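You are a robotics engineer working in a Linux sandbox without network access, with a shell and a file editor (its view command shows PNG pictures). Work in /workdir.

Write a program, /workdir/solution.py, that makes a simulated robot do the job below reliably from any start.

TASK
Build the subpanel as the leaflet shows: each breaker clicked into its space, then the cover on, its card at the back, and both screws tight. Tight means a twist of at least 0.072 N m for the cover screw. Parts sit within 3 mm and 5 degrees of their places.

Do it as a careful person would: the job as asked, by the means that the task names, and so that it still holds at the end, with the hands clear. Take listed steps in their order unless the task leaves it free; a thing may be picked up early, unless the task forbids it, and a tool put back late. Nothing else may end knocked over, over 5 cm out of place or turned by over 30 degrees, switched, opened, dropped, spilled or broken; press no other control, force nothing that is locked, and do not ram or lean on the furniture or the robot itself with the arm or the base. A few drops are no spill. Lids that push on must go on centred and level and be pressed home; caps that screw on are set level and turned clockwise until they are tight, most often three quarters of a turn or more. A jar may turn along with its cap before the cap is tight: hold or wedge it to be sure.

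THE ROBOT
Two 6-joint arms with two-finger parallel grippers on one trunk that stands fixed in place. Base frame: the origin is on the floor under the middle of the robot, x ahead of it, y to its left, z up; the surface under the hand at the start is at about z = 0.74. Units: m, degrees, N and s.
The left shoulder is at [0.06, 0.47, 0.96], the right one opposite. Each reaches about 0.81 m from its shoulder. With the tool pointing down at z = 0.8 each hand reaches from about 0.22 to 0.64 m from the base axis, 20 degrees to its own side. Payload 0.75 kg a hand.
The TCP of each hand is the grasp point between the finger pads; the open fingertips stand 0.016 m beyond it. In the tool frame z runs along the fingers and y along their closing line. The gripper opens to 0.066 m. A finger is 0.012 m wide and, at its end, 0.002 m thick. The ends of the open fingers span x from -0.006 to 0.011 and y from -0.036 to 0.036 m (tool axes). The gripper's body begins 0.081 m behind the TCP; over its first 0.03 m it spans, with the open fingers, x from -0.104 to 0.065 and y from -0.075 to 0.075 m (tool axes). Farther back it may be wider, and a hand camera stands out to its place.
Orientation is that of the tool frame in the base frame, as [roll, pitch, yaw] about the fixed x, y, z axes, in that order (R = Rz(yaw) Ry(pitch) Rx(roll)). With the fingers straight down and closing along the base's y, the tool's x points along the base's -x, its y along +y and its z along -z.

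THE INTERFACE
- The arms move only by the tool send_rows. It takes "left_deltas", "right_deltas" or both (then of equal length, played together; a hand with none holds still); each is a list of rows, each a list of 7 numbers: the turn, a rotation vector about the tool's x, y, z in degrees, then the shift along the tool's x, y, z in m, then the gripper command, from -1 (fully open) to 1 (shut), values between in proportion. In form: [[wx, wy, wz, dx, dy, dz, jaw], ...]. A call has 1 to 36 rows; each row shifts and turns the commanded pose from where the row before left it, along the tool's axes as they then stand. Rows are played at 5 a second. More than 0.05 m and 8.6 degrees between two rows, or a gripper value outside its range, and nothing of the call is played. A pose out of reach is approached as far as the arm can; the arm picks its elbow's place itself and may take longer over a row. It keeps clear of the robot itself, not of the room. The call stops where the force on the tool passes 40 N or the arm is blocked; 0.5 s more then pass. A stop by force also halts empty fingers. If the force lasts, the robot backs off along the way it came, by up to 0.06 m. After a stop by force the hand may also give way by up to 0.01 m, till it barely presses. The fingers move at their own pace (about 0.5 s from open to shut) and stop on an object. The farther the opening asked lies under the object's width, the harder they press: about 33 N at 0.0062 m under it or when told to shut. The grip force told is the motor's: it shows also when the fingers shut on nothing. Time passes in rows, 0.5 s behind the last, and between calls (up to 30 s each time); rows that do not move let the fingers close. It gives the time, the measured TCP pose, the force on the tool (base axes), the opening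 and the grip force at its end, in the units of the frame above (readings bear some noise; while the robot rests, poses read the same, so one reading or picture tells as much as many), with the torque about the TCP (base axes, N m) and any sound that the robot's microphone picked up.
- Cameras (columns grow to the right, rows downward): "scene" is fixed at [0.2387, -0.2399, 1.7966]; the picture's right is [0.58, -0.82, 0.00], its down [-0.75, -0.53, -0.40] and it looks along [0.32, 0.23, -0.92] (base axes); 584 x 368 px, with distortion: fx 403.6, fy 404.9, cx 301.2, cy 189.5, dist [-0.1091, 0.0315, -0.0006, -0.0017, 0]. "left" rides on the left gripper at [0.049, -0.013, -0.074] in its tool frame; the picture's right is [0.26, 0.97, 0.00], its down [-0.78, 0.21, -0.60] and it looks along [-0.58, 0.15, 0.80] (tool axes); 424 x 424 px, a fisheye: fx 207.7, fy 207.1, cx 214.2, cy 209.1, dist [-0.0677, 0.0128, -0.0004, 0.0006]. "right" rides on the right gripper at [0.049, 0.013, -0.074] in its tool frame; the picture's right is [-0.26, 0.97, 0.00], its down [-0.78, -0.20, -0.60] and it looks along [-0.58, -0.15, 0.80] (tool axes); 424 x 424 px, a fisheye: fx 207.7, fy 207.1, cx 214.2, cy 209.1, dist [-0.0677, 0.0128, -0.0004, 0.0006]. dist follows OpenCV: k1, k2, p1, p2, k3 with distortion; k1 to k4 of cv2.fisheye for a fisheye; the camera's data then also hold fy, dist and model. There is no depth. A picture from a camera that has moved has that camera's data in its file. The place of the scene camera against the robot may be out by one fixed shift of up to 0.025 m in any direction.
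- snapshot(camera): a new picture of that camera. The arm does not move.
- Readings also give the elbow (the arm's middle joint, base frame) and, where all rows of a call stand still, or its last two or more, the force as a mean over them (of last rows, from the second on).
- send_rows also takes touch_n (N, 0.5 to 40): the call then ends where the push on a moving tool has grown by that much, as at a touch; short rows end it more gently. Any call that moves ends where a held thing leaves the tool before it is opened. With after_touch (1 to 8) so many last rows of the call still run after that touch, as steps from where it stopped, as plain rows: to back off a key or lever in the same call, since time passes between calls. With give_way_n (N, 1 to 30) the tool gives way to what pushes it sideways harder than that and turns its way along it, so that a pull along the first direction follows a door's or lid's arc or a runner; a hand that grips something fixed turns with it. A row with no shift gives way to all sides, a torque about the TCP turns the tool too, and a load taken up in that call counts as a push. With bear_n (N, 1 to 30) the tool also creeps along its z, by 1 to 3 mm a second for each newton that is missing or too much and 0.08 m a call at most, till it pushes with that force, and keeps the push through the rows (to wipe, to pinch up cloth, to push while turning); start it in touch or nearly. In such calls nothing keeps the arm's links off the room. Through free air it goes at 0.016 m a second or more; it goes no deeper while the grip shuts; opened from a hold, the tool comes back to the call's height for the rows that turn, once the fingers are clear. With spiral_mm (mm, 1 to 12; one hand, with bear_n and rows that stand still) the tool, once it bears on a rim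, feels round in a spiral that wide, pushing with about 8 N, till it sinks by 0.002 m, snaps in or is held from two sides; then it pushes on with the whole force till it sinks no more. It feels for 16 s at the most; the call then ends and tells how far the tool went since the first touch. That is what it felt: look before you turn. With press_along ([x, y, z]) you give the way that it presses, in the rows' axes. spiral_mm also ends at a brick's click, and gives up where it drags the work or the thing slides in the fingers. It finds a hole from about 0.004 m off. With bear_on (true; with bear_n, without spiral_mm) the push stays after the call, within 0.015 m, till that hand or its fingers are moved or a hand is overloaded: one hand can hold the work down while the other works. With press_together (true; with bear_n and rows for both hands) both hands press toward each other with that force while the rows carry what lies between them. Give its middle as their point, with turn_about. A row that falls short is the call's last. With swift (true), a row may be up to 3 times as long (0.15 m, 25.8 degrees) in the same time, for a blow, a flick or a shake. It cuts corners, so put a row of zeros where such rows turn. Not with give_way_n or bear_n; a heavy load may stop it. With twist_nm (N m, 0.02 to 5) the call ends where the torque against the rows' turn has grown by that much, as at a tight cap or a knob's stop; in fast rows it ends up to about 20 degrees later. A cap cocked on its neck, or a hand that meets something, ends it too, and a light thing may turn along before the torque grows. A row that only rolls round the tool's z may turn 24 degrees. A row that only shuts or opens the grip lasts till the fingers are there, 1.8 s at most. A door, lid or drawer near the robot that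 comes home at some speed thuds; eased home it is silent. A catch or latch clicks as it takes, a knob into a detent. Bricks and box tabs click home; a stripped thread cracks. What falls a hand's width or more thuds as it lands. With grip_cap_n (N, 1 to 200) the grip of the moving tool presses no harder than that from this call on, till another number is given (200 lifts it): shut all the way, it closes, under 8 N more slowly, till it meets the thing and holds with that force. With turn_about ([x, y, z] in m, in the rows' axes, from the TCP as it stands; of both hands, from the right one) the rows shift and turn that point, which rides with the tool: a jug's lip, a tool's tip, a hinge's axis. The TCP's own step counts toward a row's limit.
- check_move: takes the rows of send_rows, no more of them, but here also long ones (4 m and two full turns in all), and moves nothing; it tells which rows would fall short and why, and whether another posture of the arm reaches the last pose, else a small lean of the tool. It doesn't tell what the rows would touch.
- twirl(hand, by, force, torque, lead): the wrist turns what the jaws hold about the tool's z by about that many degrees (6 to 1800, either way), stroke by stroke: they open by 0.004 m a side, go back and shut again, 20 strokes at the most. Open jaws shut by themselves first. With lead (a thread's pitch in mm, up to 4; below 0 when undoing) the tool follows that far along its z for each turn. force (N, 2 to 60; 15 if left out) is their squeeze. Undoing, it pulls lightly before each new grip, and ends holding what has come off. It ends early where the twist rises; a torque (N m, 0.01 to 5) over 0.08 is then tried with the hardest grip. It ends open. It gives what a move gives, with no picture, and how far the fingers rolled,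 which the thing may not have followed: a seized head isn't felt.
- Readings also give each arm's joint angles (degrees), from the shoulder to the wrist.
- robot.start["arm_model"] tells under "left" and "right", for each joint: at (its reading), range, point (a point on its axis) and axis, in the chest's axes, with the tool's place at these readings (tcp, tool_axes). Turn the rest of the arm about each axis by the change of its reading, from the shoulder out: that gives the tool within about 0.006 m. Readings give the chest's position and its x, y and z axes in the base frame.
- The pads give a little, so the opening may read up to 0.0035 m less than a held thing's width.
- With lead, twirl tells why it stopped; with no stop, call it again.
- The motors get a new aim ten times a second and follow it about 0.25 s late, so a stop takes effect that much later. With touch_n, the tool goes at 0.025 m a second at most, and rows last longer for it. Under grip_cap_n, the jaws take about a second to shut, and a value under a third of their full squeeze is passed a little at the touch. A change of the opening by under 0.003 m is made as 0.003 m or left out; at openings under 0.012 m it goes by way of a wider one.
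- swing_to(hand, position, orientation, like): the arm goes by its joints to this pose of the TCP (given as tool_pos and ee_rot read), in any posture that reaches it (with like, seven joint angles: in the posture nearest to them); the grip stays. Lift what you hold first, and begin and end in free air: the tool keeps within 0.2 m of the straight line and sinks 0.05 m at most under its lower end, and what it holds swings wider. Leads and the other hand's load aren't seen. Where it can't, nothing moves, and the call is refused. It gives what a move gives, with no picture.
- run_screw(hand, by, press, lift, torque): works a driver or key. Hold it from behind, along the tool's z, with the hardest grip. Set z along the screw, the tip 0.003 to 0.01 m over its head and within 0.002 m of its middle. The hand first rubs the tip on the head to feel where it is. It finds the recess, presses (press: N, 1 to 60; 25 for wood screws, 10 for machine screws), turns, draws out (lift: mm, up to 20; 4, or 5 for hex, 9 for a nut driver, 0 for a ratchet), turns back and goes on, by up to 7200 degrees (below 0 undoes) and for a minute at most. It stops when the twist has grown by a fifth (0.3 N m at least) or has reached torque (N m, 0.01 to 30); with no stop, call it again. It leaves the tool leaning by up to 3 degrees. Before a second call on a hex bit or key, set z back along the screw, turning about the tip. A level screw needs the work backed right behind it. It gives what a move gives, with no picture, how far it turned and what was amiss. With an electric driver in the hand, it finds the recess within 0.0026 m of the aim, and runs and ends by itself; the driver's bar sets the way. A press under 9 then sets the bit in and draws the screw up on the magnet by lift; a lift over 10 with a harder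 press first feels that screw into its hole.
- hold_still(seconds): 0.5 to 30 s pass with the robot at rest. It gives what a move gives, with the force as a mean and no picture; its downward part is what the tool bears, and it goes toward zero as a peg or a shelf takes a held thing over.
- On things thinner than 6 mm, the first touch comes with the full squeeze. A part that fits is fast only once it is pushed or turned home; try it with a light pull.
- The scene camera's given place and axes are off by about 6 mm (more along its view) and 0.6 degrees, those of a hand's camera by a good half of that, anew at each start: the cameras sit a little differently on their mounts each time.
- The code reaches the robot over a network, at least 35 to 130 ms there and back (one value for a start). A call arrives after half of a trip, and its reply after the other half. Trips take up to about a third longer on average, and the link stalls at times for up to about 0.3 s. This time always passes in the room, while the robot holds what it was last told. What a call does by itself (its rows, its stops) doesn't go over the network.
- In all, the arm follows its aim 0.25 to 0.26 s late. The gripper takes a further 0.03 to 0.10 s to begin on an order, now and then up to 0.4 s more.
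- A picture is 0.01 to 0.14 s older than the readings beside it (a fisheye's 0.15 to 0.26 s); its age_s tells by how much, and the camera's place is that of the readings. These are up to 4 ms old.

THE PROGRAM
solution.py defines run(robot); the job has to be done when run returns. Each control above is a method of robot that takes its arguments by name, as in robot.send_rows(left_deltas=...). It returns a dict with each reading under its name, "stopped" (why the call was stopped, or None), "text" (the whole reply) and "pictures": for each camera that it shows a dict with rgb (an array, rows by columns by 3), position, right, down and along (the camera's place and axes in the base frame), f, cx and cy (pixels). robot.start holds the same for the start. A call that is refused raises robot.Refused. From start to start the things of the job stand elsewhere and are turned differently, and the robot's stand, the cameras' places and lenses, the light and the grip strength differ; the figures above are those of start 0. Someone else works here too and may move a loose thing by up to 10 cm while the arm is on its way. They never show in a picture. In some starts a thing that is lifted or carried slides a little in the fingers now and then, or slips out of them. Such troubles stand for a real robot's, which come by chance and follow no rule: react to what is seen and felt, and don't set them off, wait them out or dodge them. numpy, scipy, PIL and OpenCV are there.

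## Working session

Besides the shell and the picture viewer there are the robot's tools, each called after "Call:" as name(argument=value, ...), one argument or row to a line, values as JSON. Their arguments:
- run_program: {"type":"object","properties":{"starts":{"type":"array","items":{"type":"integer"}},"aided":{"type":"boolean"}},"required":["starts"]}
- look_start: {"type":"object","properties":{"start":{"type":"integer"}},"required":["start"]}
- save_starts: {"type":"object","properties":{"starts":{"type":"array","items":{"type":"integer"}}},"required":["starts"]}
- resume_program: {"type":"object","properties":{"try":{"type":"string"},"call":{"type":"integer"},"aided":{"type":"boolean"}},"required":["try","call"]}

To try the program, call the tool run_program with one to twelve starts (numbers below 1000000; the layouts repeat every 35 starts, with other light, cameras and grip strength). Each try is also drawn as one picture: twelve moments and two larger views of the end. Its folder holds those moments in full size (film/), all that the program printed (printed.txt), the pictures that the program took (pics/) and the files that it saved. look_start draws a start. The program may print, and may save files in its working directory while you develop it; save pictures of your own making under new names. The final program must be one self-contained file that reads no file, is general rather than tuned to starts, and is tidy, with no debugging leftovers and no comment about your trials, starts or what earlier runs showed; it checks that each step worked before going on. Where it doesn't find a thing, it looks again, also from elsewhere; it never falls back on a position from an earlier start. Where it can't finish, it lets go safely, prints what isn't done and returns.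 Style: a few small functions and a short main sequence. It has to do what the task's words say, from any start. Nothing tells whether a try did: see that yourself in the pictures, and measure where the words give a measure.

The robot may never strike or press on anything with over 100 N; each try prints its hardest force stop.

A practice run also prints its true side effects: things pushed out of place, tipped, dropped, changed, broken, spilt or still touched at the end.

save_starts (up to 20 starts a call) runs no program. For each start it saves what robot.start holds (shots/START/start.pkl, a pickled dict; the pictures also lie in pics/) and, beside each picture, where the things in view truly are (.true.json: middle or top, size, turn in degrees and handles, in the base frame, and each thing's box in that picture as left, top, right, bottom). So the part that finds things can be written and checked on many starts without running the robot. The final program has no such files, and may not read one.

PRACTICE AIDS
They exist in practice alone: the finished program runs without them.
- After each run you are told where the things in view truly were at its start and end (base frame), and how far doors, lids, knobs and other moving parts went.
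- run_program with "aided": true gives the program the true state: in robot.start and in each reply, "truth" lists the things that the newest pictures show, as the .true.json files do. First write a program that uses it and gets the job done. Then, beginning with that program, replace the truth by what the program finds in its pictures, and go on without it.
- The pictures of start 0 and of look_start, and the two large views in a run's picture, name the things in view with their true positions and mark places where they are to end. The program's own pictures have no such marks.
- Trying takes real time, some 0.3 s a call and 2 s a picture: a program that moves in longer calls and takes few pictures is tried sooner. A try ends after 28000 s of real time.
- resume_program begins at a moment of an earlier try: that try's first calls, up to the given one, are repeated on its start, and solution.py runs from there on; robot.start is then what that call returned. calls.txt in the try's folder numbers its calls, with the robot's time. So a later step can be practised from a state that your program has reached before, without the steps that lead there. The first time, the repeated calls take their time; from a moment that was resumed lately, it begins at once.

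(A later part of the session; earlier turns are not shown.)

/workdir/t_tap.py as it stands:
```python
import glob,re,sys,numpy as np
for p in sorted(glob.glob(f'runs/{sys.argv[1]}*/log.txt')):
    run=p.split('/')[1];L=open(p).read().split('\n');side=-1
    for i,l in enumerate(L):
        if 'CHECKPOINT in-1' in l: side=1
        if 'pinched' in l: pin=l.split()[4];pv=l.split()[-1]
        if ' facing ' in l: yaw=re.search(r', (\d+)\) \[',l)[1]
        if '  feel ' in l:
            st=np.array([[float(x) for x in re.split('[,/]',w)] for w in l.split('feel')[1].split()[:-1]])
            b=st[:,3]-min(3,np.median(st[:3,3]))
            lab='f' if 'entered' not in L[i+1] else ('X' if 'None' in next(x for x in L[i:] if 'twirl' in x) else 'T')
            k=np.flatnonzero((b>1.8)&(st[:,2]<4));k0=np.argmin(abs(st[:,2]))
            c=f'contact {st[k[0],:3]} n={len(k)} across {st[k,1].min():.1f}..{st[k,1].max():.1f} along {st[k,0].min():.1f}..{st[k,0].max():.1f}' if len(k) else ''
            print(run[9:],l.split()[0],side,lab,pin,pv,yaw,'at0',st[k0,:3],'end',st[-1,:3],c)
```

```bash
cd /workdir && for s in 152 154 163; do echo "== $s"; awk '/CHECKPOINT down/{f=1} f' runs/054_start$s/log.txt | grep -v "side driver\|confirm\|inspect\|surveyed" | cut -c1-230 | head -42; done
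```

```text
== 152
[1059 2118s] CHECKPOINT down
[1069 2139s] taken driver 0.0325 [ 0.5 -0.3 -0.1 -0.3  0.2  0.2]
[1090 2204s] circle [-1.5257 -0.3281  2.2866 -7.5523] [-0.0238 -0.1042 -0.0989  0.2878  0.2833 -0.1648 -0.1606 -0.0188] length 170.10414867313978 -7.184353643142778 [ 0.0468 -0.1048 -0.1053] 0.0312
[1107 2246s] circle [-2.9296 -0.0241  0.6355 -2.6544] [-0.4011 -0.0515  0.3409  0.3674 -0.0254 -0.3065  0.0856 -0.0094] length 162.919795029997 -2.454426646210808 [ 0.0515 -0.1328 -0.1292] 0.0312
[1121 2283s] aimed [ 2.6  0.7  0.   0.  -0.1  0. ] 8.9 0.04
[1127 2296s] aimed [-0.5 -0.2  0.   0.   0.2 -0. ] 10.3 0.0
[1128 2299s]    steady [0.7 2.7 0. ] [ 0.09 -0.42] 7.4 [0.61 0.64 0.82]
[1129 2303s]    steady [-0.4  0.2 -0. ] [0.05 0.  ] 6.6 [0.62 0.7  0.18]
[1135 2310s]   set [  6.6   0.7  -5.1 -11.6 -11.6 -11.6 -11.7] [-2.5 -5.2] [-1.72 -2.72 10.87]
[1142 2322s]   turn 25:0.03/-0.2 50:0.05/-0.2 74:0.02/-0.2 99:-0.03/-0.1 124:0.03/0.0 149:0.04/-0.4 174:0.04/-0.9 unwound 174 0.04 0.0295 [-0.81 -2.61  8.  ] [-2.1  0.8]
[1156 2358s] aimed [-1.7 -1.8  0.  -0.  -0.   0. ] 2.2 -0.03
[1162 2371s] aimed [-0.2  0.3  0.   0.1  0.1 -0. ] 4.5 -0.11
[1174 2400s] aimed [-1.3 -1.3  0.   0.  -0.   0. ] 2.2 0.23
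[1175 2403s]    steady [3.1 1.7 0. ] [-0.21 -0.49] 2.1 [-1.   -2.3  -1.01]
[1176 2407s]    steady [1.9 1.1 0. ] [-0.13 -0.31] 2.0 [-2.88 -4.99 -0.63]
[1177 2411s]    steady [0.6 0.3 0. ] [-0.04 -0.09] 2.1 [-0.76 -1.12  2.5 ]
[1178 2414s]    steady [0.3 0.1 0. ] [-0.02 -0.04] 2.3 [-1.01 -1.35  3.53]
[1181 2418s]   set [2.3 2.1 2.  2. ] [0.6 1.3] [-2.84 -4.47  7.59]
[1185 2424s]   turn 25:0.06/-2.5 49:0.25/-2.5 52:0.26/-2.6 unwound 50 -0.0 0.0295 [ 0.45  2.37 14.31] [0.  0.7]
[1204 2474s] circle [ -1.3614  -1.6014   4.4718 -13.0432] [-0.006  -0.0282  0.0467  0.1356  0.06   -0.1768 -0.1007  0.0695] length 160.46536838378617 -12.090606663334546 [ 0.0454 -0.1137 -0.1075] 0.0295
[1221 2518s] circle [-1.3256 -1.3398 -0.6061  0.2974] [-0.0112  0.1746  0.0283 -0.0125  0.1342 -0.0041 -0.1513 -0.158 ] length 148.3747617204516 0.42663838960686334 [ 0.0487 -0.1377 -0.1291] 0.0295
[1227 2532s] aimed [ 0.2  0.4  0.  -0.  -0.1  0. ] 11.3 0.2
[1228 2535s]    steady [0.1 1.2 0. ] [ 0.16 -0.12] 9.1 [-1.74 -2.19 -1.12]
[1229 2539s]    steady [ 0.8 -0.2  0. ] [-0.13 -0.09] 9.1 [-0.34  0.06  0.67]
[1230 2542s]    steady [ 0.2 -0.2  0. ] [-0.04 -0.  ] 8.9 [ 0.19 -0.59 -0.66]
[1236 2549s]   set [8.9 6.1 3.4 1.9 1.8 1.2 1.2] [1.4 0.9] [-1.89 -0.87  5.25]
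[1242 2557s]   turn 25:-0.00/-0.9 49:0.19/-1.1 53:0.14/-1.0 57:0.23/-0.9 61:0.27/-1.0 unwound 59 -0.01 0.0295 [-0.95 -2.1   9.19] [ 0.2 -0.2]
[1243 2559s] CHECKPOINT 8
[1245 2572s] laid [-0.8828  0.6869  1.5929 -0.236  -0.1839  0.2132] [-3.69  2.96  2.72]
[1248 2576s] CHECKPOINT 9
== 154
[1648 3638s] CHECKPOINT down
[1658 3659s] taken driver 0.0322 [-0.7 -0.5  0.8 -0.1  0.2  0.6]
[1679 3723s] circle [  6.8678 -10.      -0.8582  -0.9949] [-0.0764 -0.0856  0.069   0.3483  0.1927 -0.3399 -0.1854  0.0772] length 170.10414867313978 -1.8156801570304157 [ 0.006 -0.075 -0.148] 0.0313
[1687 3743s] aimed [-0.2  0.2  0.  -0.1 -0.1 -0.4] 10.2 0.25
[1688 3747s]    steady [ 1.5  1.6 -0. ] [-0.05 -0.33] 7.5 [-3.25 -5.07 -2.05]
[1689 3751s]    steady [ 0.1 -1.   0. ] [-0.07  0.13] 7.2 [-0.86 -1.17 -0.72]
[1690 3754s]    steady [-0.6  2.1 -0. ] [ 0.19 -0.23] 7.5 [-0.33 -0.61 -0.11]
[1691 3758s]    steady [ 0.9 -0.1 -0. ] [-0.1  -0.06] 7.6 [-2.12 -3.3  -1.  ]
[1692 3762s]    steady [-0.2 -0.3  0. ] [0.   0.05] 7.0 [-2.57 -4.31 -2.02]
[1697 3768s]   set [ 7.   0.1 -3.8 -3.9 -3.9 -3.9] [ 0.  -0.2] [-1.54 -1.74  9.35]
[1704 3781s]   turn 25:0.04/-0.3 50:0.03/-0.1 76:-0.00/-0.2 101:0.05/-0.0 126:0.03/-0.2 151:0.02/-0.4 176:0.03/-0.2 unwound 176 0.03 0.0313 [ 0.77  1.03 15.31] [-2.4 -1.6]
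[1713 3804s] aimed [-0.2  0.4  0.  -0.   0.1  0.2] 10.5 -0.13
[1714 3808s]    steady [ 2.3  1.1 -0. ] [-0.16 -0.33] 8.3 [-0.93 -1.34 -0.52]
[1715 3811s]    steady [ 1.5 -0.  -0. ] [-0.15 -0.12] 6.9 [-2.56 -3.96 -2.17]
[1716 3815s]    steady [-0.  -0.6  0. ] [-0.04  0.09] 6.8 [0.46 0.71 0.3 ]
[1717 3818s]    steady [ 0.2  0.4 -0. ] [ 0.01 -0.07] 5.8 [-2.59 -4.07 -2.31]
[1724 3827s]   set [ 5.8  4.9  4.5  2.6 -1.4 -1.6 -1.6 -1.6] [-0.2 -0.5] [-0.24  0.05  7.49]
[1733 3842s]   turn 25:0.05/-1.8 51:0.03/-1.7 76:0.04/-2.0 100:0.01/-2.1 125:0.07/-2.2 150:0.09/-2.1 156:0.09/-2.2 161:0.04/-2.2 186:-0.01/-2.2 unwound 186 -0.01 0.0313 [-4.28 -4.34  3.92] [-4.1 -1.7]
[1752 3892s] circle [22.0793 -2.4427 -0.7327 -0.8268] [-0.1522 -0.234   0.07    0.0226 -0.2785  0.0578  0.3607  0.1535] length 168.28846851610933 -1.5759170718574427 [ 0.0074 -0.0679 -0.145 ] 0.0313
[1774 3957s] circle [ 2.2326 -0.1165  3.4046 -0.8675] [ 0.5088  0.1116 -0.3387 -0.0329  0.4161 -0.1377 -0.5863  0.059 ] length 167.54644366736417 -2.6593024180457197 [ 0.1056 -0.1005 -0.1265] 0.0313
[1784 3983s] aimed [-0.4 -0.2  0.   0.1  0.1 -0. ] 8.9 0.32
[1785 3987s]    steady [ 0.1 -1.4 -0. ] [-0.09  0.18] 9.8 [-1.47 -2.37 -0.85]
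[1786 3990s]    steady [-0.1 -1.5 -0. ] [-0.07  0.21] 9.5 [-1.55 -2.43 -1.05]
[1787 3994s]    steady [1.3 0.3 0. ] [-0.11 -0.15] 9.2 [-1.98 -3.36 -1.62]
[1788 3998s]    steady [ 0.1 -0.4 -0. ] [-0.04  0.04] 9.5 [-1.41 -2.44 -1.16]
[1794 4005s]   set [ 9.5  4.3 -1.1 -7.4 -7.4 -7.4 -7.4] [-1.2 -0.9] [-2.62 -4.04  5.6 ]
[1801 4018s]   turn 25:0.01/-0.2 50:0.02/-0.1 75:0.03/0.0 100:0.01/-0.1 125:-0.01/0.0 150:0.04/0.0 175:-0.00/-0.0 unwound 175 -0.0 0.031 [-1.11  0.51 10.41] [ 1.9 -0.4]
[1808 4035s] aimed [-0.2 -0.5  0.  -0.  -0.   0.2] 5.6 0.1
[1809 4039s]    steady [1.5 1.1 0. ] [-0.09 -0.26] 4.3 [-1.79 -2.88 -0.41]
[1810 4042s]    steady [1.5 0.4 0. ] [-0.13 -0.18] 4.0 [-3.15 -5.59 -2.2 ]
[1811 4046s]    steady [ 0.4 -1.4 -0. ] [-0.12  0.15] 3.4 [-0.41 -0.11  0.86]
[1812 4050s]    steady [ 0.5 -0.9 -0. ] [-0.1   0.07] 3.0 [-1.98 -2.09 -0.67]
[1813 4054s]    steady [ 0.1 -0.1  0. ] [-0.02 -0.  ] 3.0 [-2.03 -2.72 -1.42]
[1816 4057s]   set [3.  2.5 2.4 2.1] [0.7 3. ] [-0.39 -0.15  4.85]
[1823 4066s]   turn 25:0.11/-1.2 29:0.16/-1.2 33:0.19/-1.2 37:0.21/-1.2 41:0.29/-1.0 45:0.25/-1.0 unwound 43 -0.01 0.0313 [ 1.79 -1.69  6.69] [ 3.1 -0.6]
[1842 4116s] circle [ 2.7428  0.9014 -0.115  -1.1995] [-0.4766 -0.2342  0.7183 -0.6071 -1.5607  0.3664  1.3191  0.4749] length 164.88714124931846 -2.3508493583826953 [ 0.0056 -0.0763 -0.1513] 0.0304
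[1849 4133s] aimed [ 0.2 -0.   0.  -0.1 -0.1  0.2] 9.9 -0.08
[1850 4136s]    steady [0.8 0.  0. ] [-0.09 -0.1 ] 9.5 [-1.22 -0.7  -0.28]
[1851 4140s]    steady [0.1 0.1 0. ] [ 0.   -0.02] 9.6 [-1.85 -1.51 -1.35]
[1867 4160s]   set [  9.6   8.    6.7   6.3   4.7   3.1   1.6  -0.6  -1.7  -3.6  -5.1  -6.2  -7.1  -8.7 -10.4 -11.  -11.1] [-5.  -3.3] [-1.59 -1.46  2.88]
[1874 4173s]   turn 25:0.03/-0.4 51:0.02/-0.3 76:-0.01/-0.5 101:-0.05/-0.5 126:-0.03/-0.3 151:-0.01/-0.4 176:-0.01/-0.4 unwound 176 -0.01 0.0301 [-1.72 -2.13  9.55] [ 0.9 -2.8]
[1888 4210s] aimed [-0.   0.9  0.   0.2 -0.1 -0.3] 6.4 0.18
== 163
[1413 2899s] CHECKPOINT down
[1423 2921s] taken driver 0.0324 [-0.7  0.5 -0.7  0.2  0.1  0.9]
[1444 2987s] circle [ 3.1913 -0.7622  1.935  -2.1528] [ 0.958  -2.6677 -1.7601  0.8778 -0.0204 -0.077   0.8225  1.8669] length 170.10414867313978 -2.5861328220725803 [ 0.0547 -0.1062 -0.1103] 0.0312
[1461 3033s] circle [ 0.5351  0.2196  6.2141 -2.4132] [-0.2297  0.3169  0.4216  0.0504 -0.055  -0.2421 -0.1369 -0.1252] length 170.10414867313978 -5.465224332612401 [ 0.1155 -0.0927 -0.1273] 0.03
[1475 3070s] aimed [-0.9 -1.   0.  -0.  -0.   0. ] 9.4 -0.05
[1487 3100s] aimed [ 0.8 -1.7  0.  -0.1  0.2  0. ] 10.1 -0.01
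[1499 3129s] aimed [ 0.6  2.5  0.   0.  -0.   0. ] 13.7 -0.31
[1500 3133s]    steady [-0.9 -1.4 -0. ] [0.01 0.26] 13.5 [-1.34 -1.61 -0.96]
[1501 3136s]    steady [-1.9 -0.8 -0. ] [0.13 0.27] 12.6 [1.98 2.93 1.47]
[1502 3140s]    steady [-0.4  0.  -0. ] [0.04 0.03] 12.2 [-2.36 -3.99 -1.91]
[1510 3150s]   set [12.2  5.6  4.2 -0.1 -1.3 -5.8 -6.4 -6.4 -6.4] [-0.1 -1.3] [-3.54 -6.3   2.83]
[1517 3162s]   turn 25:-0.01/0.1 50:0.04/0.0 75:0.05/-0.2 99:0.05/-0.2 124:0.05/-0.4 149:0.02/-0.3 174:0.04/0.1 unwound 174 0.04 0.03 [-1.99  1.02  8.22] [2.1 0.1]
[1524 3179s] aimed [-0.3  0.2  0.  -0.1  0.  -0. ] 6.9 -0.69
[1525 3183s]    steady [-1.8  1.9  0. ] [ 0.29 -0.1 ] 2.7 [ 0.66  1.22 -0.11]
[1526 3186s]    steady [-0.1  0.6  0. ] [ 0.04 -0.07] 3.5 [ 0.19  0.39 -0.33]
[1534 3196s]   set [ 3.5  2.8  2.6  1.2  0.7 -0.3 -0.4 -0.4 -0.4] [0.6 0.2] [-2.31 -3.26  3.15]
[1537 3201s] SETBACK the driver is not in the fingers
[1540 3214s]    !! send_rows stopped in row 14 (right hand): the held thing left the tool; the commanded pose is now the measured one
[1540 3214s] laid [ 2.4823 23.1699 65.7292 -0.1478  0.4029  0.0817] [ 1.4 -1.7 -0.6]
[1621 3351s] CHECKPOINT down
[1629 3389s] taken driver 0.0328 [ 0.8  0.1  0.7 -0.  -0.1  0.3]
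[1631 3394s] held driver 0.4986 [-3.1  0.7 -7.7 -4.3  6.5  1.4] v194
[1644 3420s] taken driver 0.0324 [-0.9  0.3  0.3  0.3  0.1 -0.2]
[1666 3489s] circle [ 7.2327  0.4755 -2.0549  4.9271] [ 0.3535 -0.0178 -0.2299 -0.2008  0.0125  0.0771 -0.1361  0.1415] length 168.71033518656253 5.1469269414247085 [ 0.057  -0.1028 -0.114 ] 0.0312
[1674 3508s] aimed [ 0.1 -0.6  0.  -0.1 -0.1  0. ] 8.7 -0.47
[1675 3512s]    steady [0.7 1.7 0. ] [ 0.04 -0.27] 6.8 [0.59 2.26 4.53]
[1676 3516s]    steady [0.2 1.5 0. ] [ 0.07 -0.21] 6.3 [-1.06 -1.06 -0.61]
[1677 3519s]    steady [-0.5  1.1  0. ] [ 0.11 -0.1 ] 6.4 [0.36 0.62 1.05]
[1678 3523s]    steady [-0.7  1.2  0. ] [ 0.14 -0.1 ] 5.4 [-1.29 -2.1  -3.84]
[1679 3526s]    steady [-0.8  1.2  0. ] [ 0.15 -0.09] 5.9 [-2.47 -3.85 -3.07]
[1680 3530s]    steady [-0.7  0.9  0. ] [ 0.12 -0.06] 5.4 [-0.58 -1.82 -0.31]
[1681 3534s]    steady [-0.7  0.1 -0. ] [0.07 0.04] 5.4 [-0.15 -1.37 -0.56]
[1682 3537s]    steady [-1.  -0.2 -0. ] [0.09 0.11] 5.4 [ 0.31 -1.51 -0.96]
[1685 3541s]   set [5.4 5.4 5.4 5.3] [1.6 1.7] [-1.98 -3.33  6.38]
[1688 3545s]   turn 24:0.25/0.2 28:0.30/0.3 unwound 26 0.01 0.0312 [-1.76 -4.76  2.4 ] [1.4 0.4]
[1707 3600s] circle [ 7.0049  1.8692 -2.3218  5.4677] [-0.0546  0.1016  0.2304 -0.1489 -0.277  -0.0284  0.1011  0.0757] length 173.85726212798724 5.557691839144308 [ 0.059  -0.0993 -0.109 ] 0.0312
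[1714 3616s] aimed [ 0.4 -0.2  0.  -0.1 -0.1 -0.2] 10.6 0.01
[1715 3619s]    steady [0.3 0.1 0. ] [-0.03 -0.05] 9.5 [ 0.49 -0.59  0.15]
[1724 3630s]   set [ 9.5  8.   6.2  6.1  3.5  1.4  0.4 -0.1  0.1  0.1] [0.5 0.4] [-2.45 -1.36  6.33]
[1730 3640s]   turn 25:-0.01/-0.2 50:0.03/-0.1 75:0.05/-1.3 99:0.28/-1.4 103:0.32/-1.5 unwound 101 -0.07 0.0312 [-3.26 -0.35  9.51] [-0.4 -0.1]
[1731 3641s] CHECKPOINT 8
[1735 3660s] laid [-0.4003 -1.4805  1.5856 -0.2357 -0.0489 -0.71  ] [ 1.97 -0.75  2.9 ]
```

```bash
cd /workdir && export OMP_NUM_THREADS=1; python3 t_tap.py 054 | cut -c1-170; grep -h "  touch" runs/054*/log.txt | awk '{printf "%s:%s/%s ", $4, $(NF-1), $NF} $4=="0.0" {printf "\n"}' | head -0; for s in 152 154 155 156 157 158 159 161 162 163; do echo "== $s $(grep -h "twirl\|entered\|run down" runs/054_start$s/log.txt | awk '{ if ($3=="entered") printf " E "; else if ($3=="run") printf "| "; else { match($0,/\] 0\.[0-9]+ [A-Za-z0-9-]+/); s=substr($0,RSTART+2,RLENGTH-2); split(s,a," "); printf "%s ", (a[2]=="None"? "x" : a[2]) } }')"; done
```

```text
152 [679 -1 T 0.0077 v102 125 at0 [0.7 0.4 0.1] end [ 0.6  1.1 -4.3] 
152 [822 1 T 0.0077 v121 155 at0 [0.3 0.3 0.4] end [-1.7  1.1 -4.6] contact [ 0.4  0.1 -1.5] n=2 across 0.1..0.2 along 0.4..0.7
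153 [960 -1 f 0.0078 v141 125 at0 [1.1 1.1 0.3] end [ 3.2  1.2 -1.7] contact [ 1.1  1.8 -0.8] n=14 across 0.8..1.9 along 0.3..4.5
153 [1187 -1 T 0.0078 v167 125 at0 [ 0.6 -0.1 -0.3] end [ 1.5  0.7 -5.6] 
154 [879 -1 f 0.0077 v135 125 at0 [0.7 0.6 0.2] end [ 2.4  1.7 -2.8] contact [ 1.4  0.6 -1.5] n=14 across 0.5..2.2 along -0.0..4.2
154 [947 -1 T 0.0077 v144 125 at0 [ 0.2  0.6 -0.6] end [ 1.8  1.2 -4.3] contact [ 1.1  1.4 -1. ] n=1 across 1.4..1.4 along 1.1..1.1
154 [1099 1 f 0.0077 v163 155 at0 [ 0.7 -2.2  3.9] end [ 0.7 -2.2  3.9] contact [ 0.7 -2.2  3.9] n=1 across -2.2..-2.2 along 0.7..0.7
154 [1209 1 f 0.0077 v179 155 at0 [ 1.2 -1.   2.5] end [ 0.4 -1.1  2.5] contact [ 0.4 -0.4  2.7] n=14 across -1.7..-0.4 along -1.5..2.6
154 [1313 1 f 0.0077 v195 155 at0 [ 1.1 -1.3  2.8] end [ 1.1 -1.3  2.8] contact [ 0.4 -1.6  3.1] n=14 across -2.2..-1.3 along -1.2..3.3
154 [1389 1 T 0.0077 v204 155 at0 [ 2.1 -0.3 -0.2] end [ 2.5  0.8 -4.6] contact [ 0.5 -0.6  3.1] n=9 across -2.0..-0.6 along -1.2..1.2
155 [647 -1 T 0.0078 v109 125 at0 [ 0.2  1.2 -0.3] end [ 0.3  1.4 -4.3] 
155 [794 1 T 0.0078 v128 150 at0 [0.3 0.4 0.1] end [-0.1  0.6 -5. ] 
156 [1054 -1 T 0.0079 v161 115 at0 [0.8 0.2 0.2] end [ 1.2  1.4 -4.2] 
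156 [1223 1 T 0.0079 v181 155 at0 [ 1.9 -0.8  0.1] end [ 2.4  0.5 -4.3] contact [ 0.  -0.3  2. ] n=1 across -0.3..-0.3 along 0.0..0.0
157 [750 -1 T 0.0078 v119 125 at0 [-0.3 -0.5  0.5] end [ 0.6  1.3 -4.2] contact [0.8 0.3 1.6] n=2 across -0.3..0.3 along 0.8..1.5
157 [887 1 T 0.0078 v138 155 at0 [ 0.1 -0.2  0.5] end [ 0.7  0.7 -4.9] 
158 [742 -1 T 0.0078 v116 125 at0 [0.4 0.8 0.4] end [ 1.1  1.7 -4.6] 
158 [890 1 T 0.0078 v135 155 at0 [ 1.4  0.2 -0.2] end [ 2.   0.8 -4.5] 
159 [620 -1 T 0.0073 v104 5 at0 [ 0.5  1.6 -0.3] end [ 0.3  1.4 -4.2] contact [ 0.8  2.3 -1.7] n=6 across 1.0..2.5 along -0.4..1.0
159 [760 1 T 0.0077 v123 155 at0 [ 0.9  1.3 -0.3] end [ 1.2  0.9 -4.5] 
160 [1552 -1 T 0.0078 v214 110 at0 [ 0.7 -0.1 -0.1] end [ 1.4  1.2 -4.9] 
161 [1116 -1 T 0.0078 v157 110 at0 [ 0.4  0.4 -0. ] end [ 1.4  1.3 -4.2] 
161 [1777 1 X 0.0078 v200 170 at0 [ 0.6  0.3 -0. ] end [ 1.8  0.6 -4.5] 
161 [2167 1 f 0.0078 v242 160 at0 [ 0.5  0.1 -0.1] end [ 1.7  1.  -2.3] contact [ 1.5  0.2 -1.3] n=14 across 0.2..1.0 along -0.1..3.7
161 [2274 1 T 0.0078 v258 155 at0 [-0.1  0.6  0.1] end [ 2.3  0.7 -4.5] contact [ 0.6  1.  -1.3] n=1 across 1.0..1.0 along 0.6..0.6
162 [1347 -1 T 0.0079 v163 125 at0 [0.4 1.  0. ] end [ 1.   1.7 -4.7] 
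162 [1479 1 T 0.0079 v182 155 at0 [ 1.   0.4 -0.4] end [ 1.2  1.6 -4.9] 
163 [1045 -1 T 0.008 v137 125 at0 [ 0.9  0.7 -0.5] end [ 1.   1.8 -4.9] 
163 [1181 1 T 0.008 v156 150 at0 [-0.4  0.1  0.1] end [-0.2  1.3 -4.5] 
== 152  E 299 299 300 |  E 299 299 213 | 300 299 299 300 204 x 209 x 117 | 300 299 299 299 210 222 | 
== 154  E 300 300 299 |  E 299 299 300 | 300 300 299 300 300 136 12 | 299 299 300 67 299 74 | 
== 155  E 300 300 300 |  E 300 299 299 | 300 299 300 300 x 210 40 220 | 299 299 299 299 203 300 21 | 
== 156  E 299 180 299 299 |  E 299 299 299 | 299 299 300 299 x 113 24 | 300 299 300 212 148 | 
== 157  E 299 299 300 |  E 300 300 300 | 299 299 300 299 241 x x 55 | 299 299 300 300 152 299 185 | 
== 158  E 299 300 300 |  E 300 299 299 | 300 299 299 300 218 x x 269 | 299 299 300 299 119 246 | 
== 159  E 299 300 300 |  E 299 299 300 | 300 299 99 300 299 19 | 299 299 299 300 x 113 29 | 
== 161 x x x x |  E 300 299 299 | x x x x |  E x x x x |  E 299 299 300 | 299 299 300 299 254 x 27 | 299 299 299 300 112 209 | 
== 162  E 299 299 300 |  E 299 299 299 | 300 299 299 300 x 117 296 75 | 299 299 300 299 209 29 | 
== 163  E 300 300 300 |  E 299 299 48 299 | 299 299 300 299 173 59 | 299 299 299 300 265 33 | 
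```

```bash
cd /workdir && echo 153; awk -F'[][ ]' '$2>=889 && $2<=1330' runs/054_start153/log.txt | grep -v "steady\|confirm box\|twirl\|  touch" | cut -c1-330 | awk '!s[$1 $3 $4]++' | head -40; echo 160;  awk -F'[][ ]' '$2>=1398 && $2<=1980' runs/054_start160/log.txt | grep -v "steady\|confirm box\|twirl\|  touch" | cut -c1-330 | awk '!s[$1 $3 $4]++' | head -50
```

```text
153
[889 1672s] seated cover 0.7694 [-1.4  1.4  0.9  0.3  0.3 -0.1] v134
[889 1672s] CHECKPOINT 7
[893 1690s] pushed [12.0975 11.8152 -5.5898  0.7487 -0.6377  0.7403] [-3.09 21.11  3.1 ]
[907 1726s] inspect screw 0.6415 [ 0.1 -0.1 -0.   0.  -0.  -0.2] v138
[920 1750s] pinched screw 0.0078  v141
[921 1752s] taken screw 0.0078 [  0.6   0.5 -15.4   0.1  -0.3  -0.1]
[921 1752s] facing (-0.002, np.float64(11.443815048125533), 125) [  8.4372  18.6212 123.4351  43.3909  65.8566  39.2936]
[929 1768s] aimed [-0.2 -0.5  0.  -0.  -0.   0. ] 7.0 -0.07
[960 1879s]   feel -0.9,-0.5,3.9/0.4 -0.4,-0.4,3.8/0.6 -0.6,0.3,3.2/1.3 0.0,0.7,1.5/0.5 0.2,1.1,1.6/0.5 -0.0,1.4,1.2/0.8 0.7,1.0,1.1/1.2 1.4,0.9,0.8/1.4 1.1,1.1,0.3/1.5 1.2,1.6,-0.5/1.8 1.4,2.2,-0.7/1.4 1.1,1.8,-0.8/3.2 1.1,1.0,-0.9/3.8 1.2,1.9,-0.8/3.0 0.7,2.1,-0.9/0.9 0.7,1.9,-1.0/6.0 0.7,1.9,-1.0/2.2 0.3,1.8,-1.1/4.4 2.1,1.5,
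[978 1924s] inspect screw 0.6757 [ 3.4  1.1 -0.   0.   0.  -2.7] v144
[987 1942s] inspect screw 0.9023 [ 0.1  0.1 -0.  -0.   0.  -0.2] v147
[995 1956s] pinched screw 0.0  v150
[996 1958s] taken screw 0.0 [ -0.2   0.7 -11.8   0.1  -0.   -0. ]
[996 1958s] SETBACK the screw is not in the fingers
[1087 2144s] inspect screw 0.903 [ -23.6    1.8   -0.    -0.     0.  -164.3] v151
[1096 2168s] inspect screw 0.6081 [-1.6  0.4 -0.   0.  -0.  -4.3] v154
[1096 2168s] surveyed ('box', array([ 0.319, -0.172,  0.789])) ('leaflet', array([ 0.856, -0.079,  0.875])) ('driver', array([ 0.279, -0.574,  0.752])) ('stand', array([0.042, 0.   , 0.78 ])) ('holder', array([ 0.598, -0.38 ,  0.75 ])) ('screw', array([ 0.732, -0.179,  0.744])) ('screw', array([ 0.497, -0.345,  0.744]))
[1105 2190s] inspect screw 0.5798 [ 0.2 -0.2 -0.   0.  -0.   0.2] v157
[1114 2205s] pinched screw 0.0078  v160
[1115 2207s] taken screw 0.0078 [  2.2  -0.3 -15.5  -0.3  -0.3  -0.2]
[1131 2244s] inspect screw 0.6417 [-1.2  0.5 -0.  -0.  -0.  -1.4] v161
[1140 2266s] inspect screw 0.6638 [-0.2 -0.5 -0.  -0.  -0.   0.7] v164
[1153 2288s] pinched screw 0.0078  v167
[1154 2290s] taken screw 0.0078 [  1.2  -0.2 -16.1  -0.   -0.3  -0. ]
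[1154 2290s] facing (-0.002, np.float64(11.0684886474001), 125) [  8.3668  18.138  123.9948  43.1565  65.1424  39.7153]
[1164 2311s] aimed [-0.3 -0.2  0.  -0.1 -0.1  0. ] 7.2 -0.12
[1187 2394s]   feel -0.9,-1.4,4.0/1.1 -0.7,-1.0,3.3/1.7 -0.5,-1.2,2.5/1.5 -0.2,-1.0,2.0/1.9 0.2,-0.2,1.4/1.4 0.1,0.1,1.2/1.4 0.1,0.2,0.5/1.0 0.6,-0.1,-0.3/3.0 1.0,-0.1,-0.4/1.8 1.1,0.1,-0.9/2.5 1.5,-0.1,-1.3/2.4 1.7,0.1,-1.7/2.3 1.6,0.1,-2.1/1.4 1.2,0.5,-2.7/1.6 1.3,0.6,-3.3/1.2 1.4,0.7,-4.0/2.7 1.6,0.8,-4.1/1.0 1.5,0.7,-5.6/1.6
[1191 2399s] entered screw   v170
[1239 2511s] run down screw 898.7625  v175
[1239 2511s] CHECKPOINT in-1
[1239 2511s] SETBACK no screw can be taken
[1328 2698s] inspect screw 0.7297 [-1.2 -0.9 -0.   0.   0.   5.9] v176
[1328 2698s] surveyed ('box', array([ 0.318, -0.174,  0.789])) ('leaflet', array([ 0.856, -0.079,  0.875])) ('driver', array([ 0.28 , -0.574,  0.751])) ('stand', array([0.042, 0.   , 0.78 ])) ('holder', array([ 0.598, -0.38 ,  0.75 ])) ('screw', array([ 0.732, -0.179,  0.744]))
[1328 2698s] SETBACK no screw can be taken
160
[1398 2796s] seated cover 0.8527 [-0.9  1.2 -0.7 -0.1 -0.1 -0.2] v193
[1398 2796s] CHECKPOINT 7
[1402 2814s]    !! send_rows stopped in row 18 (left hand): the force on the tool passed its limit at 40 N (the readings are from after the stop); the commanded pose is now the measured one
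[1402 2814s] pushed [  2.2441  69.2771 -14.3117   4.1763  -0.4121   0.6298] [ 1.6 -2.3 -1.4]
[1413 2847s] pushed [  7.3959  13.9438 -16.0942   3.0845  -0.5313   0.6032] [-6.15 27.84  3.84]
[1468 2942s] run down screw 0  v203
[1478 2968s] inspect screw 0.5786 [ 0.2 -0.3  0.  -0.  -0.   0.3] v204
[1487 2986s] pinched screw 0.0081  v207
[1488 2988s] taken screw 0.0081 [  0.2  -1.2 -16.5  -0.3  -0.2   0.1]
[1504 3033s] inspect screw 0.5362 [ 2.1 -4.2 -0.   0.  -0.   7.1] v208
[1513 3056s] inspect screw 0.5526 [ 0.1  0.1 -0.   0.  -0.  -0.3] v211
[1521 3071s] pinched screw 0.0078  v214
[1522 3074s] taken screw 0.0078 [  0.2  -0.7 -17.5  -0.2  -0.    0. ]
[1522 3074s] facing (-0.002, np.float64(12.020368262095271), 110) [  8.5764  21.624  118.013   41.5744  64.8414  44.7206]
[1531 3093s] aimed [ 0.5 -0.4  0.   0.1 -0.  -0. ] 7.2 -0.11
[1552 3170s]   feel -1.2,-1.8,6.2/1.0 -0.6,-1.6,4.9/1.1 -0.4,-0.8,3.0/0.8 -0.6,-0.5,2.3/0.8 -0.7,-0.4,2.0/0.9 -0.1,-0.5,1.3/0.8 -0.1,-0.3,1.1/0.6 0.2,0.3,1.0/1.4 0.8,-0.4,0.3/1.3 0.7,-0.1,-0.1/1.8 0.2,0.7,-0.8/1.1 1.1,0.5,-1.2/2.0 1.2,0.3,-1.4/2.1 0.9,0.1,-2.2/1.2 1.0,0.8,-2.9/1.2 1.3,1.2,-3.8/1.9 1.2,1.2,-4.2/1.3 1.4,1.2,-4.9/0
[1556 3175s] entered screw   v217
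[1603 3289s] run down screw 898.8002  v222
[1603 3289s] CHECKPOINT in-1
[1661 3378s] run down screw 0  v228
[1661 3378s] SETBACK no screw can be taken
[1751 3569s] inspect screw 0.0137 [ 2.3  5.3  0.  -0.   0.   8. ] v229
[1760 3592s] inspect screw 0.0008 [ 3.6  1.4 -0.   0.  -0.  -0. ] v232
[1770 3614s] on cover screw 0.294  v235
[1770 3614s] surveyed ('box', array([ 0.328, -0.171,  0.788])) ('leaflet', array([ 0.853, -0.019,  0.874])) ('driver', array([ 0.301, -0.561,  0.753])) ('stand', array([0.042, 0.   , 0.78 ])) ('holder', array([ 0.595, -0.332,  0.75 ]))
[1819 3702s] run down screw 0  v243
[1819 3702s] SETBACK no screw can be taken
[1909 3894s] inspect screw 0.0102 [1.8 2.4 0.  0.  0.  4.2] v244
[1918 3916s] inspect screw 0.0033 [2.3 2.1 0.  0.  0.  6. ] v247
[1928 3939s] on cover screw 0.2994  v250
[1928 3939s] surveyed ('box', array([ 0.328, -0.171,  0.788])) ('leaflet', array([ 0.85 , -0.016,  0.875])) ('driver', array([ 0.301, -0.56 ,  0.753])) ('stand', array([0.042, 0.   , 0.78 ])) ('holder', array([ 0.595, -0.331,  0.75 ]))
[1971 4019s] run down screw 0  v258
[1971 4019s] SETBACK no screw can be taken
```

```bash
cd /workdir && export OMP_NUM_THREADS=1; rm -f v/a.png; python3 vw.py 054_start153 3 0 1.3 176 177 178; sed -n 60,204p src/g_plan.py
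```

```text
             for toward in [rot(closing, angle) @ np.roll(closing, 1)] for grip in pinches(spot + 4 * toward, toward, closing, width, 11)]
    return sorted((grip for grip in grips if hand_at(grip.frame, grip.width + 0.003).room([breaker]) > 0),
                  key=lambda grip: norm(grip.frame[:3, 3] - solid.middle))


def grips_for(thing):
    """The ways to hold a thing, the best first."""
    if thing.name == "driver":
        return [grip for roll in (0, 20, -20) for tilt in (0, 20, -20, 40, -40) for toward in [rot(Z, roll) @ rot(Y, tilt) @ -X]
                for grip in pinches(60 * Z + (6 - abs(roll) / 10) * toward, toward, rot(Z, roll) @ Y, 32, 13)]
    if thing.name == "cover":
        return (leaning(TAB, X, (25, 10, 40, 55), 10.6, 20) + leaning(TAB, Y, (25, 10, 40, 55), 42, 18))
    if thing.name == "screw" and upright(thing):
        return [grip for yaw in range(0, 360, 20) for grip in screw_grips(43, yaw)]
    if thing.name == "screw":
        tilts = (90, 70, 110) if on_cover(thing) else (43, 65, 90, 112, 120, 125, 130, 135, 33, 38)
        return [grip._replace(frame=shift(*HEAD) @ frame(rot(thing.pose[2, :3], skew)) @ shift(*-HEAD) @ grip.frame)
                for skew in (0, 12, -12, 25, -25, 45, -45, 65, -65) for tilt in tilts for grip in screw_grips(tilt)] + end_to_end(thing)
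    sides = [grip for x in (0, 22, -22) for tilt in range(-135, 136, 15) for toward in [rot(Y, tilt) @ -Z]
             for grip in pinches((x, 0, 38) + 5 * toward, toward, Y, 2000 * thing.solid.half[1], 16)]
    standing, lying = nose_grips(thing, (0, 20, 35, 50)) + sides, nose_grips(thing, (55, 65, 75, 90)) + end_grips(thing)
    return [grip for grip in (lying + standing if abs(thing.pose[2, 1]) > 0.7 else standing + lying)
            if grip.frame[:3, 2] @ thing.pose[2, :3] < -0.45]


def screw_grips(tilt, yaw=0):
    """Grips on a screw's head with the fingers' corners; at tilt 0 they would point along the screw."""
    toward, closing = rot(Z, yaw) @ rot(Y, -tilt) @ -Z, rot(Z, yaw) @ Y
    return pinches(1000 * HEAD + 3.2 * toward + 3.2 * np.sign(90 - tilt) * np.cross(closing, toward), toward, closing, 7.9, 14)


def end_to_end(screw):
    """Grips on both ends of a lying screw, for one that lies along something."""
    down = -screw.pose[2, :3]
    closing = unit(Z - down[2] * down)
    return [grip for aside in (0, 3, -3, 5, -5) for tilt in (0, 20, -20) for grip in pinches(
        11 * Z + (2.7 - abs(tilt) / 10) * down + aside * np.cross(closing, down), rot(closing, tilt) @ down, closing, 22, 10)]


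def reaches(arm, M, spare=0):
    """Whether the arm reaches a tool frame with so many mm and degrees to spare."""
    if not 0.25 < stretch(arm.hand, M) < REACH - spare / 1000 or M[0, 3] - WRIST * M[0, 2] < 0.14:
        return False
    q = arm.joints_for(M)
    return (q > LIMITS[0] + spare).all() and (q < LIMITS[1] - spare).all()


def backed(M, distance):
    return M @ shift(0, 0, -distance)


def raised(hand, M, height):
    """A tool frame lifted, and drawn toward the shoulder if the arm is too short for that."""
    wrist = M[:3, 3] - WRIST * M[:3, 2] + height * Z - SHOULDER[hand]
    pull = min(0, np.sqrt(REACH ** 2 - wrist[2] ** 2) / norm(wrist[:2]) - 1)
    return shift(*(pull * wrist[:2]), height) @ M


def can_grip(arm, thing, grip, others, margin=0.003):
    """Whether the open hand reaches this grip and has room on its way to it."""
    M = thing.pose @ grip.frame
    if not (reaches(arm, M) and reaches(arm, backed(M, 0.035), -3)) or hand_at(M, grip.opening).lowest < BENCH - 0.001:
        return False
    if any(norm(gap(M, F) * POSE_WEIGHT) < 10 for F in arm.blocked):
        return False
    M = lifted(M, 0.004 * (thing.name == "screw"))
    ways = [M, backed(M, 0.035), raised(arm.hand, M, 0.04), raised(arm.hand, backed(M, 0.035), 0.04)]
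    return all(hand_at(F, grip.opening).room(others, margin) >= margin for F in ways)


def overhead(arm, M, load, things):
    """A tool frame moved up, and back from the leaflet, till the hand and its load clear everything."""
    for _ in range(20):
        parts = [hand_at(M, OPEN)] + [thing.at(M @ inv(grip.frame)) for thing, grip in load]
        short = CLEAR_HEIGHT - min(part.lowest for part in parts)
        near = [thing.name for thing in things if short < 0.001 and thing.room(parts, 0.02) < 0.02]
        if short < 0.001 and not near:
            break
        inward = 0.015 * unit((SHOULDER[arm.hand] - M[:3, 3]) * [1, 1, 0])
        M = shift(*inward) @ M if "leaflet" in near else raised(arm.hand, M, max(short, 0.01 * bool(near)))
    return M


def route(arm, M, load, things):
    """Joint angles from where the arm is, up, across and down to a tool frame."""
    def joints(F):
        return np.clip(arm.joints_for(F), LIMITS[0] - 3, LIMITS[1] + 3)
    A, B = overhead(arm, arm.tool, load, things), overhead(arm, M, load, things)
    count = int(abs((joints(B) - joints(A)) / [5, 5, 5, 7, 7, 8]).max()) + 2
    across = [overhead(arm, forward(arm.hand, q + arm.error[:6]), load, things)
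              for q in np.linspace(joints(A), joints(B), count)[1:]]
    return [joints(F) for F in between(arm.tool, A, 0.02) + across + between(B, M, 0.015)]


def vantages(arm, point, distance, things):
    """Tool frames clear of everything from which the hand's camera sees a point well, the best first."""
    for farther, lean, slant, roll in itertools.product((0, 0.03, 0.06, 0.1), (5, 20, 35, 50), (0, -20, 20), (0, -70, 70, -140, 140)):
        M = pointing(arm.hand, point, lean, slant, roll)
        camera = M @ arm.mount
        sight_line = unit(camera[:3, 2] - 0.5 * camera[:3, 1])
        M[:3, 3] += point - (distance + farther) * sight_line - camera[:3, 3]
        hand = hand_at(M, OPEN)
        if reaches(arm, M, 3) and hand.lowest > BENCH + 0.02 and hand.room(things) > 0.015:
            yield M


def free_spots(others, home):
    """Spots on the bench, the roomy ones near `home` first."""
    room = np.min([other.solid.distance(apply(inv(other.pose), SPOTS + 0.005 * Z)) for other in others], axis=0)
    order = np.argsort(0.2 * norm(SPOTS[:, :2] - home, axis=1) - np.minimum(room, 0.08))
    return SPOTS[order][room[order] > 0.03]


def strain(arm, M):
    """How far the arm is from an easy posture, and its camera from looking down."""
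    return abs(arm.joints_for(M)[3:] - [0, 65, 0]) @ [1, 0.7, 0.15] + 40 * (M @ arm.mount)[2, 2]


def find_place(arm, thing, grip, up, others, spots, good, keep_out):
    """A place on the bench where this arm can set the thing down, and that `good` accepts."""
    turned = [resting(thing, np.zeros(3), yaw, up) for yaw in range(0, 360, 15)]
    tools = np.array([option.pose @ grip.frame for option in turned])
    if hand_at(tools[0], grip.opening).lowest < BENCH - 0.001:
        return None
    wrists = tools[:, :3, 3] - WRIST * tools[:, :3, 2] - SHOULDER[arm.hand]
    for spot in spots * [1, 1, 0]:
        places = [turned[k].at(shift(*spot) @ turned[k].pose)
                  for k in np.flatnonzero(norm(wrists + spot, axis=1) < REACH - 0.015)]
        places = [place for place in places if reaches(arm, place.pose @ grip.frame, 12)]
        for place in sorted(places, key=lambda option: strain(arm, option.pose @ grip.frame)):
            if place.room(others + keep_out, 0.02) >= 0.02 and can_grip(arm, place, grip, others, 0.01) and good(place):
                return place
    return None


def in_the_way(things, thing, goal, margin):
    """Those things that the thing would come too close to as it slides to a goal."""
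    steps = [thing.at(pose) for pose in between(thing.pose, goal, 0.02, 5)]
    return [other for other in things if other.room(steps) < min(margin, other.room([thing]) - 0.002)]


def zone(things):
    """The convex space that these things take up."""
    corners = np.vstack([apply(thing.pose, thing.solid.corners) for thing in things])
    return Thing("zone", Solid([("zone", 1000 * corners[ConvexHull(corners).vertices])], 12), np.eye(4))
```

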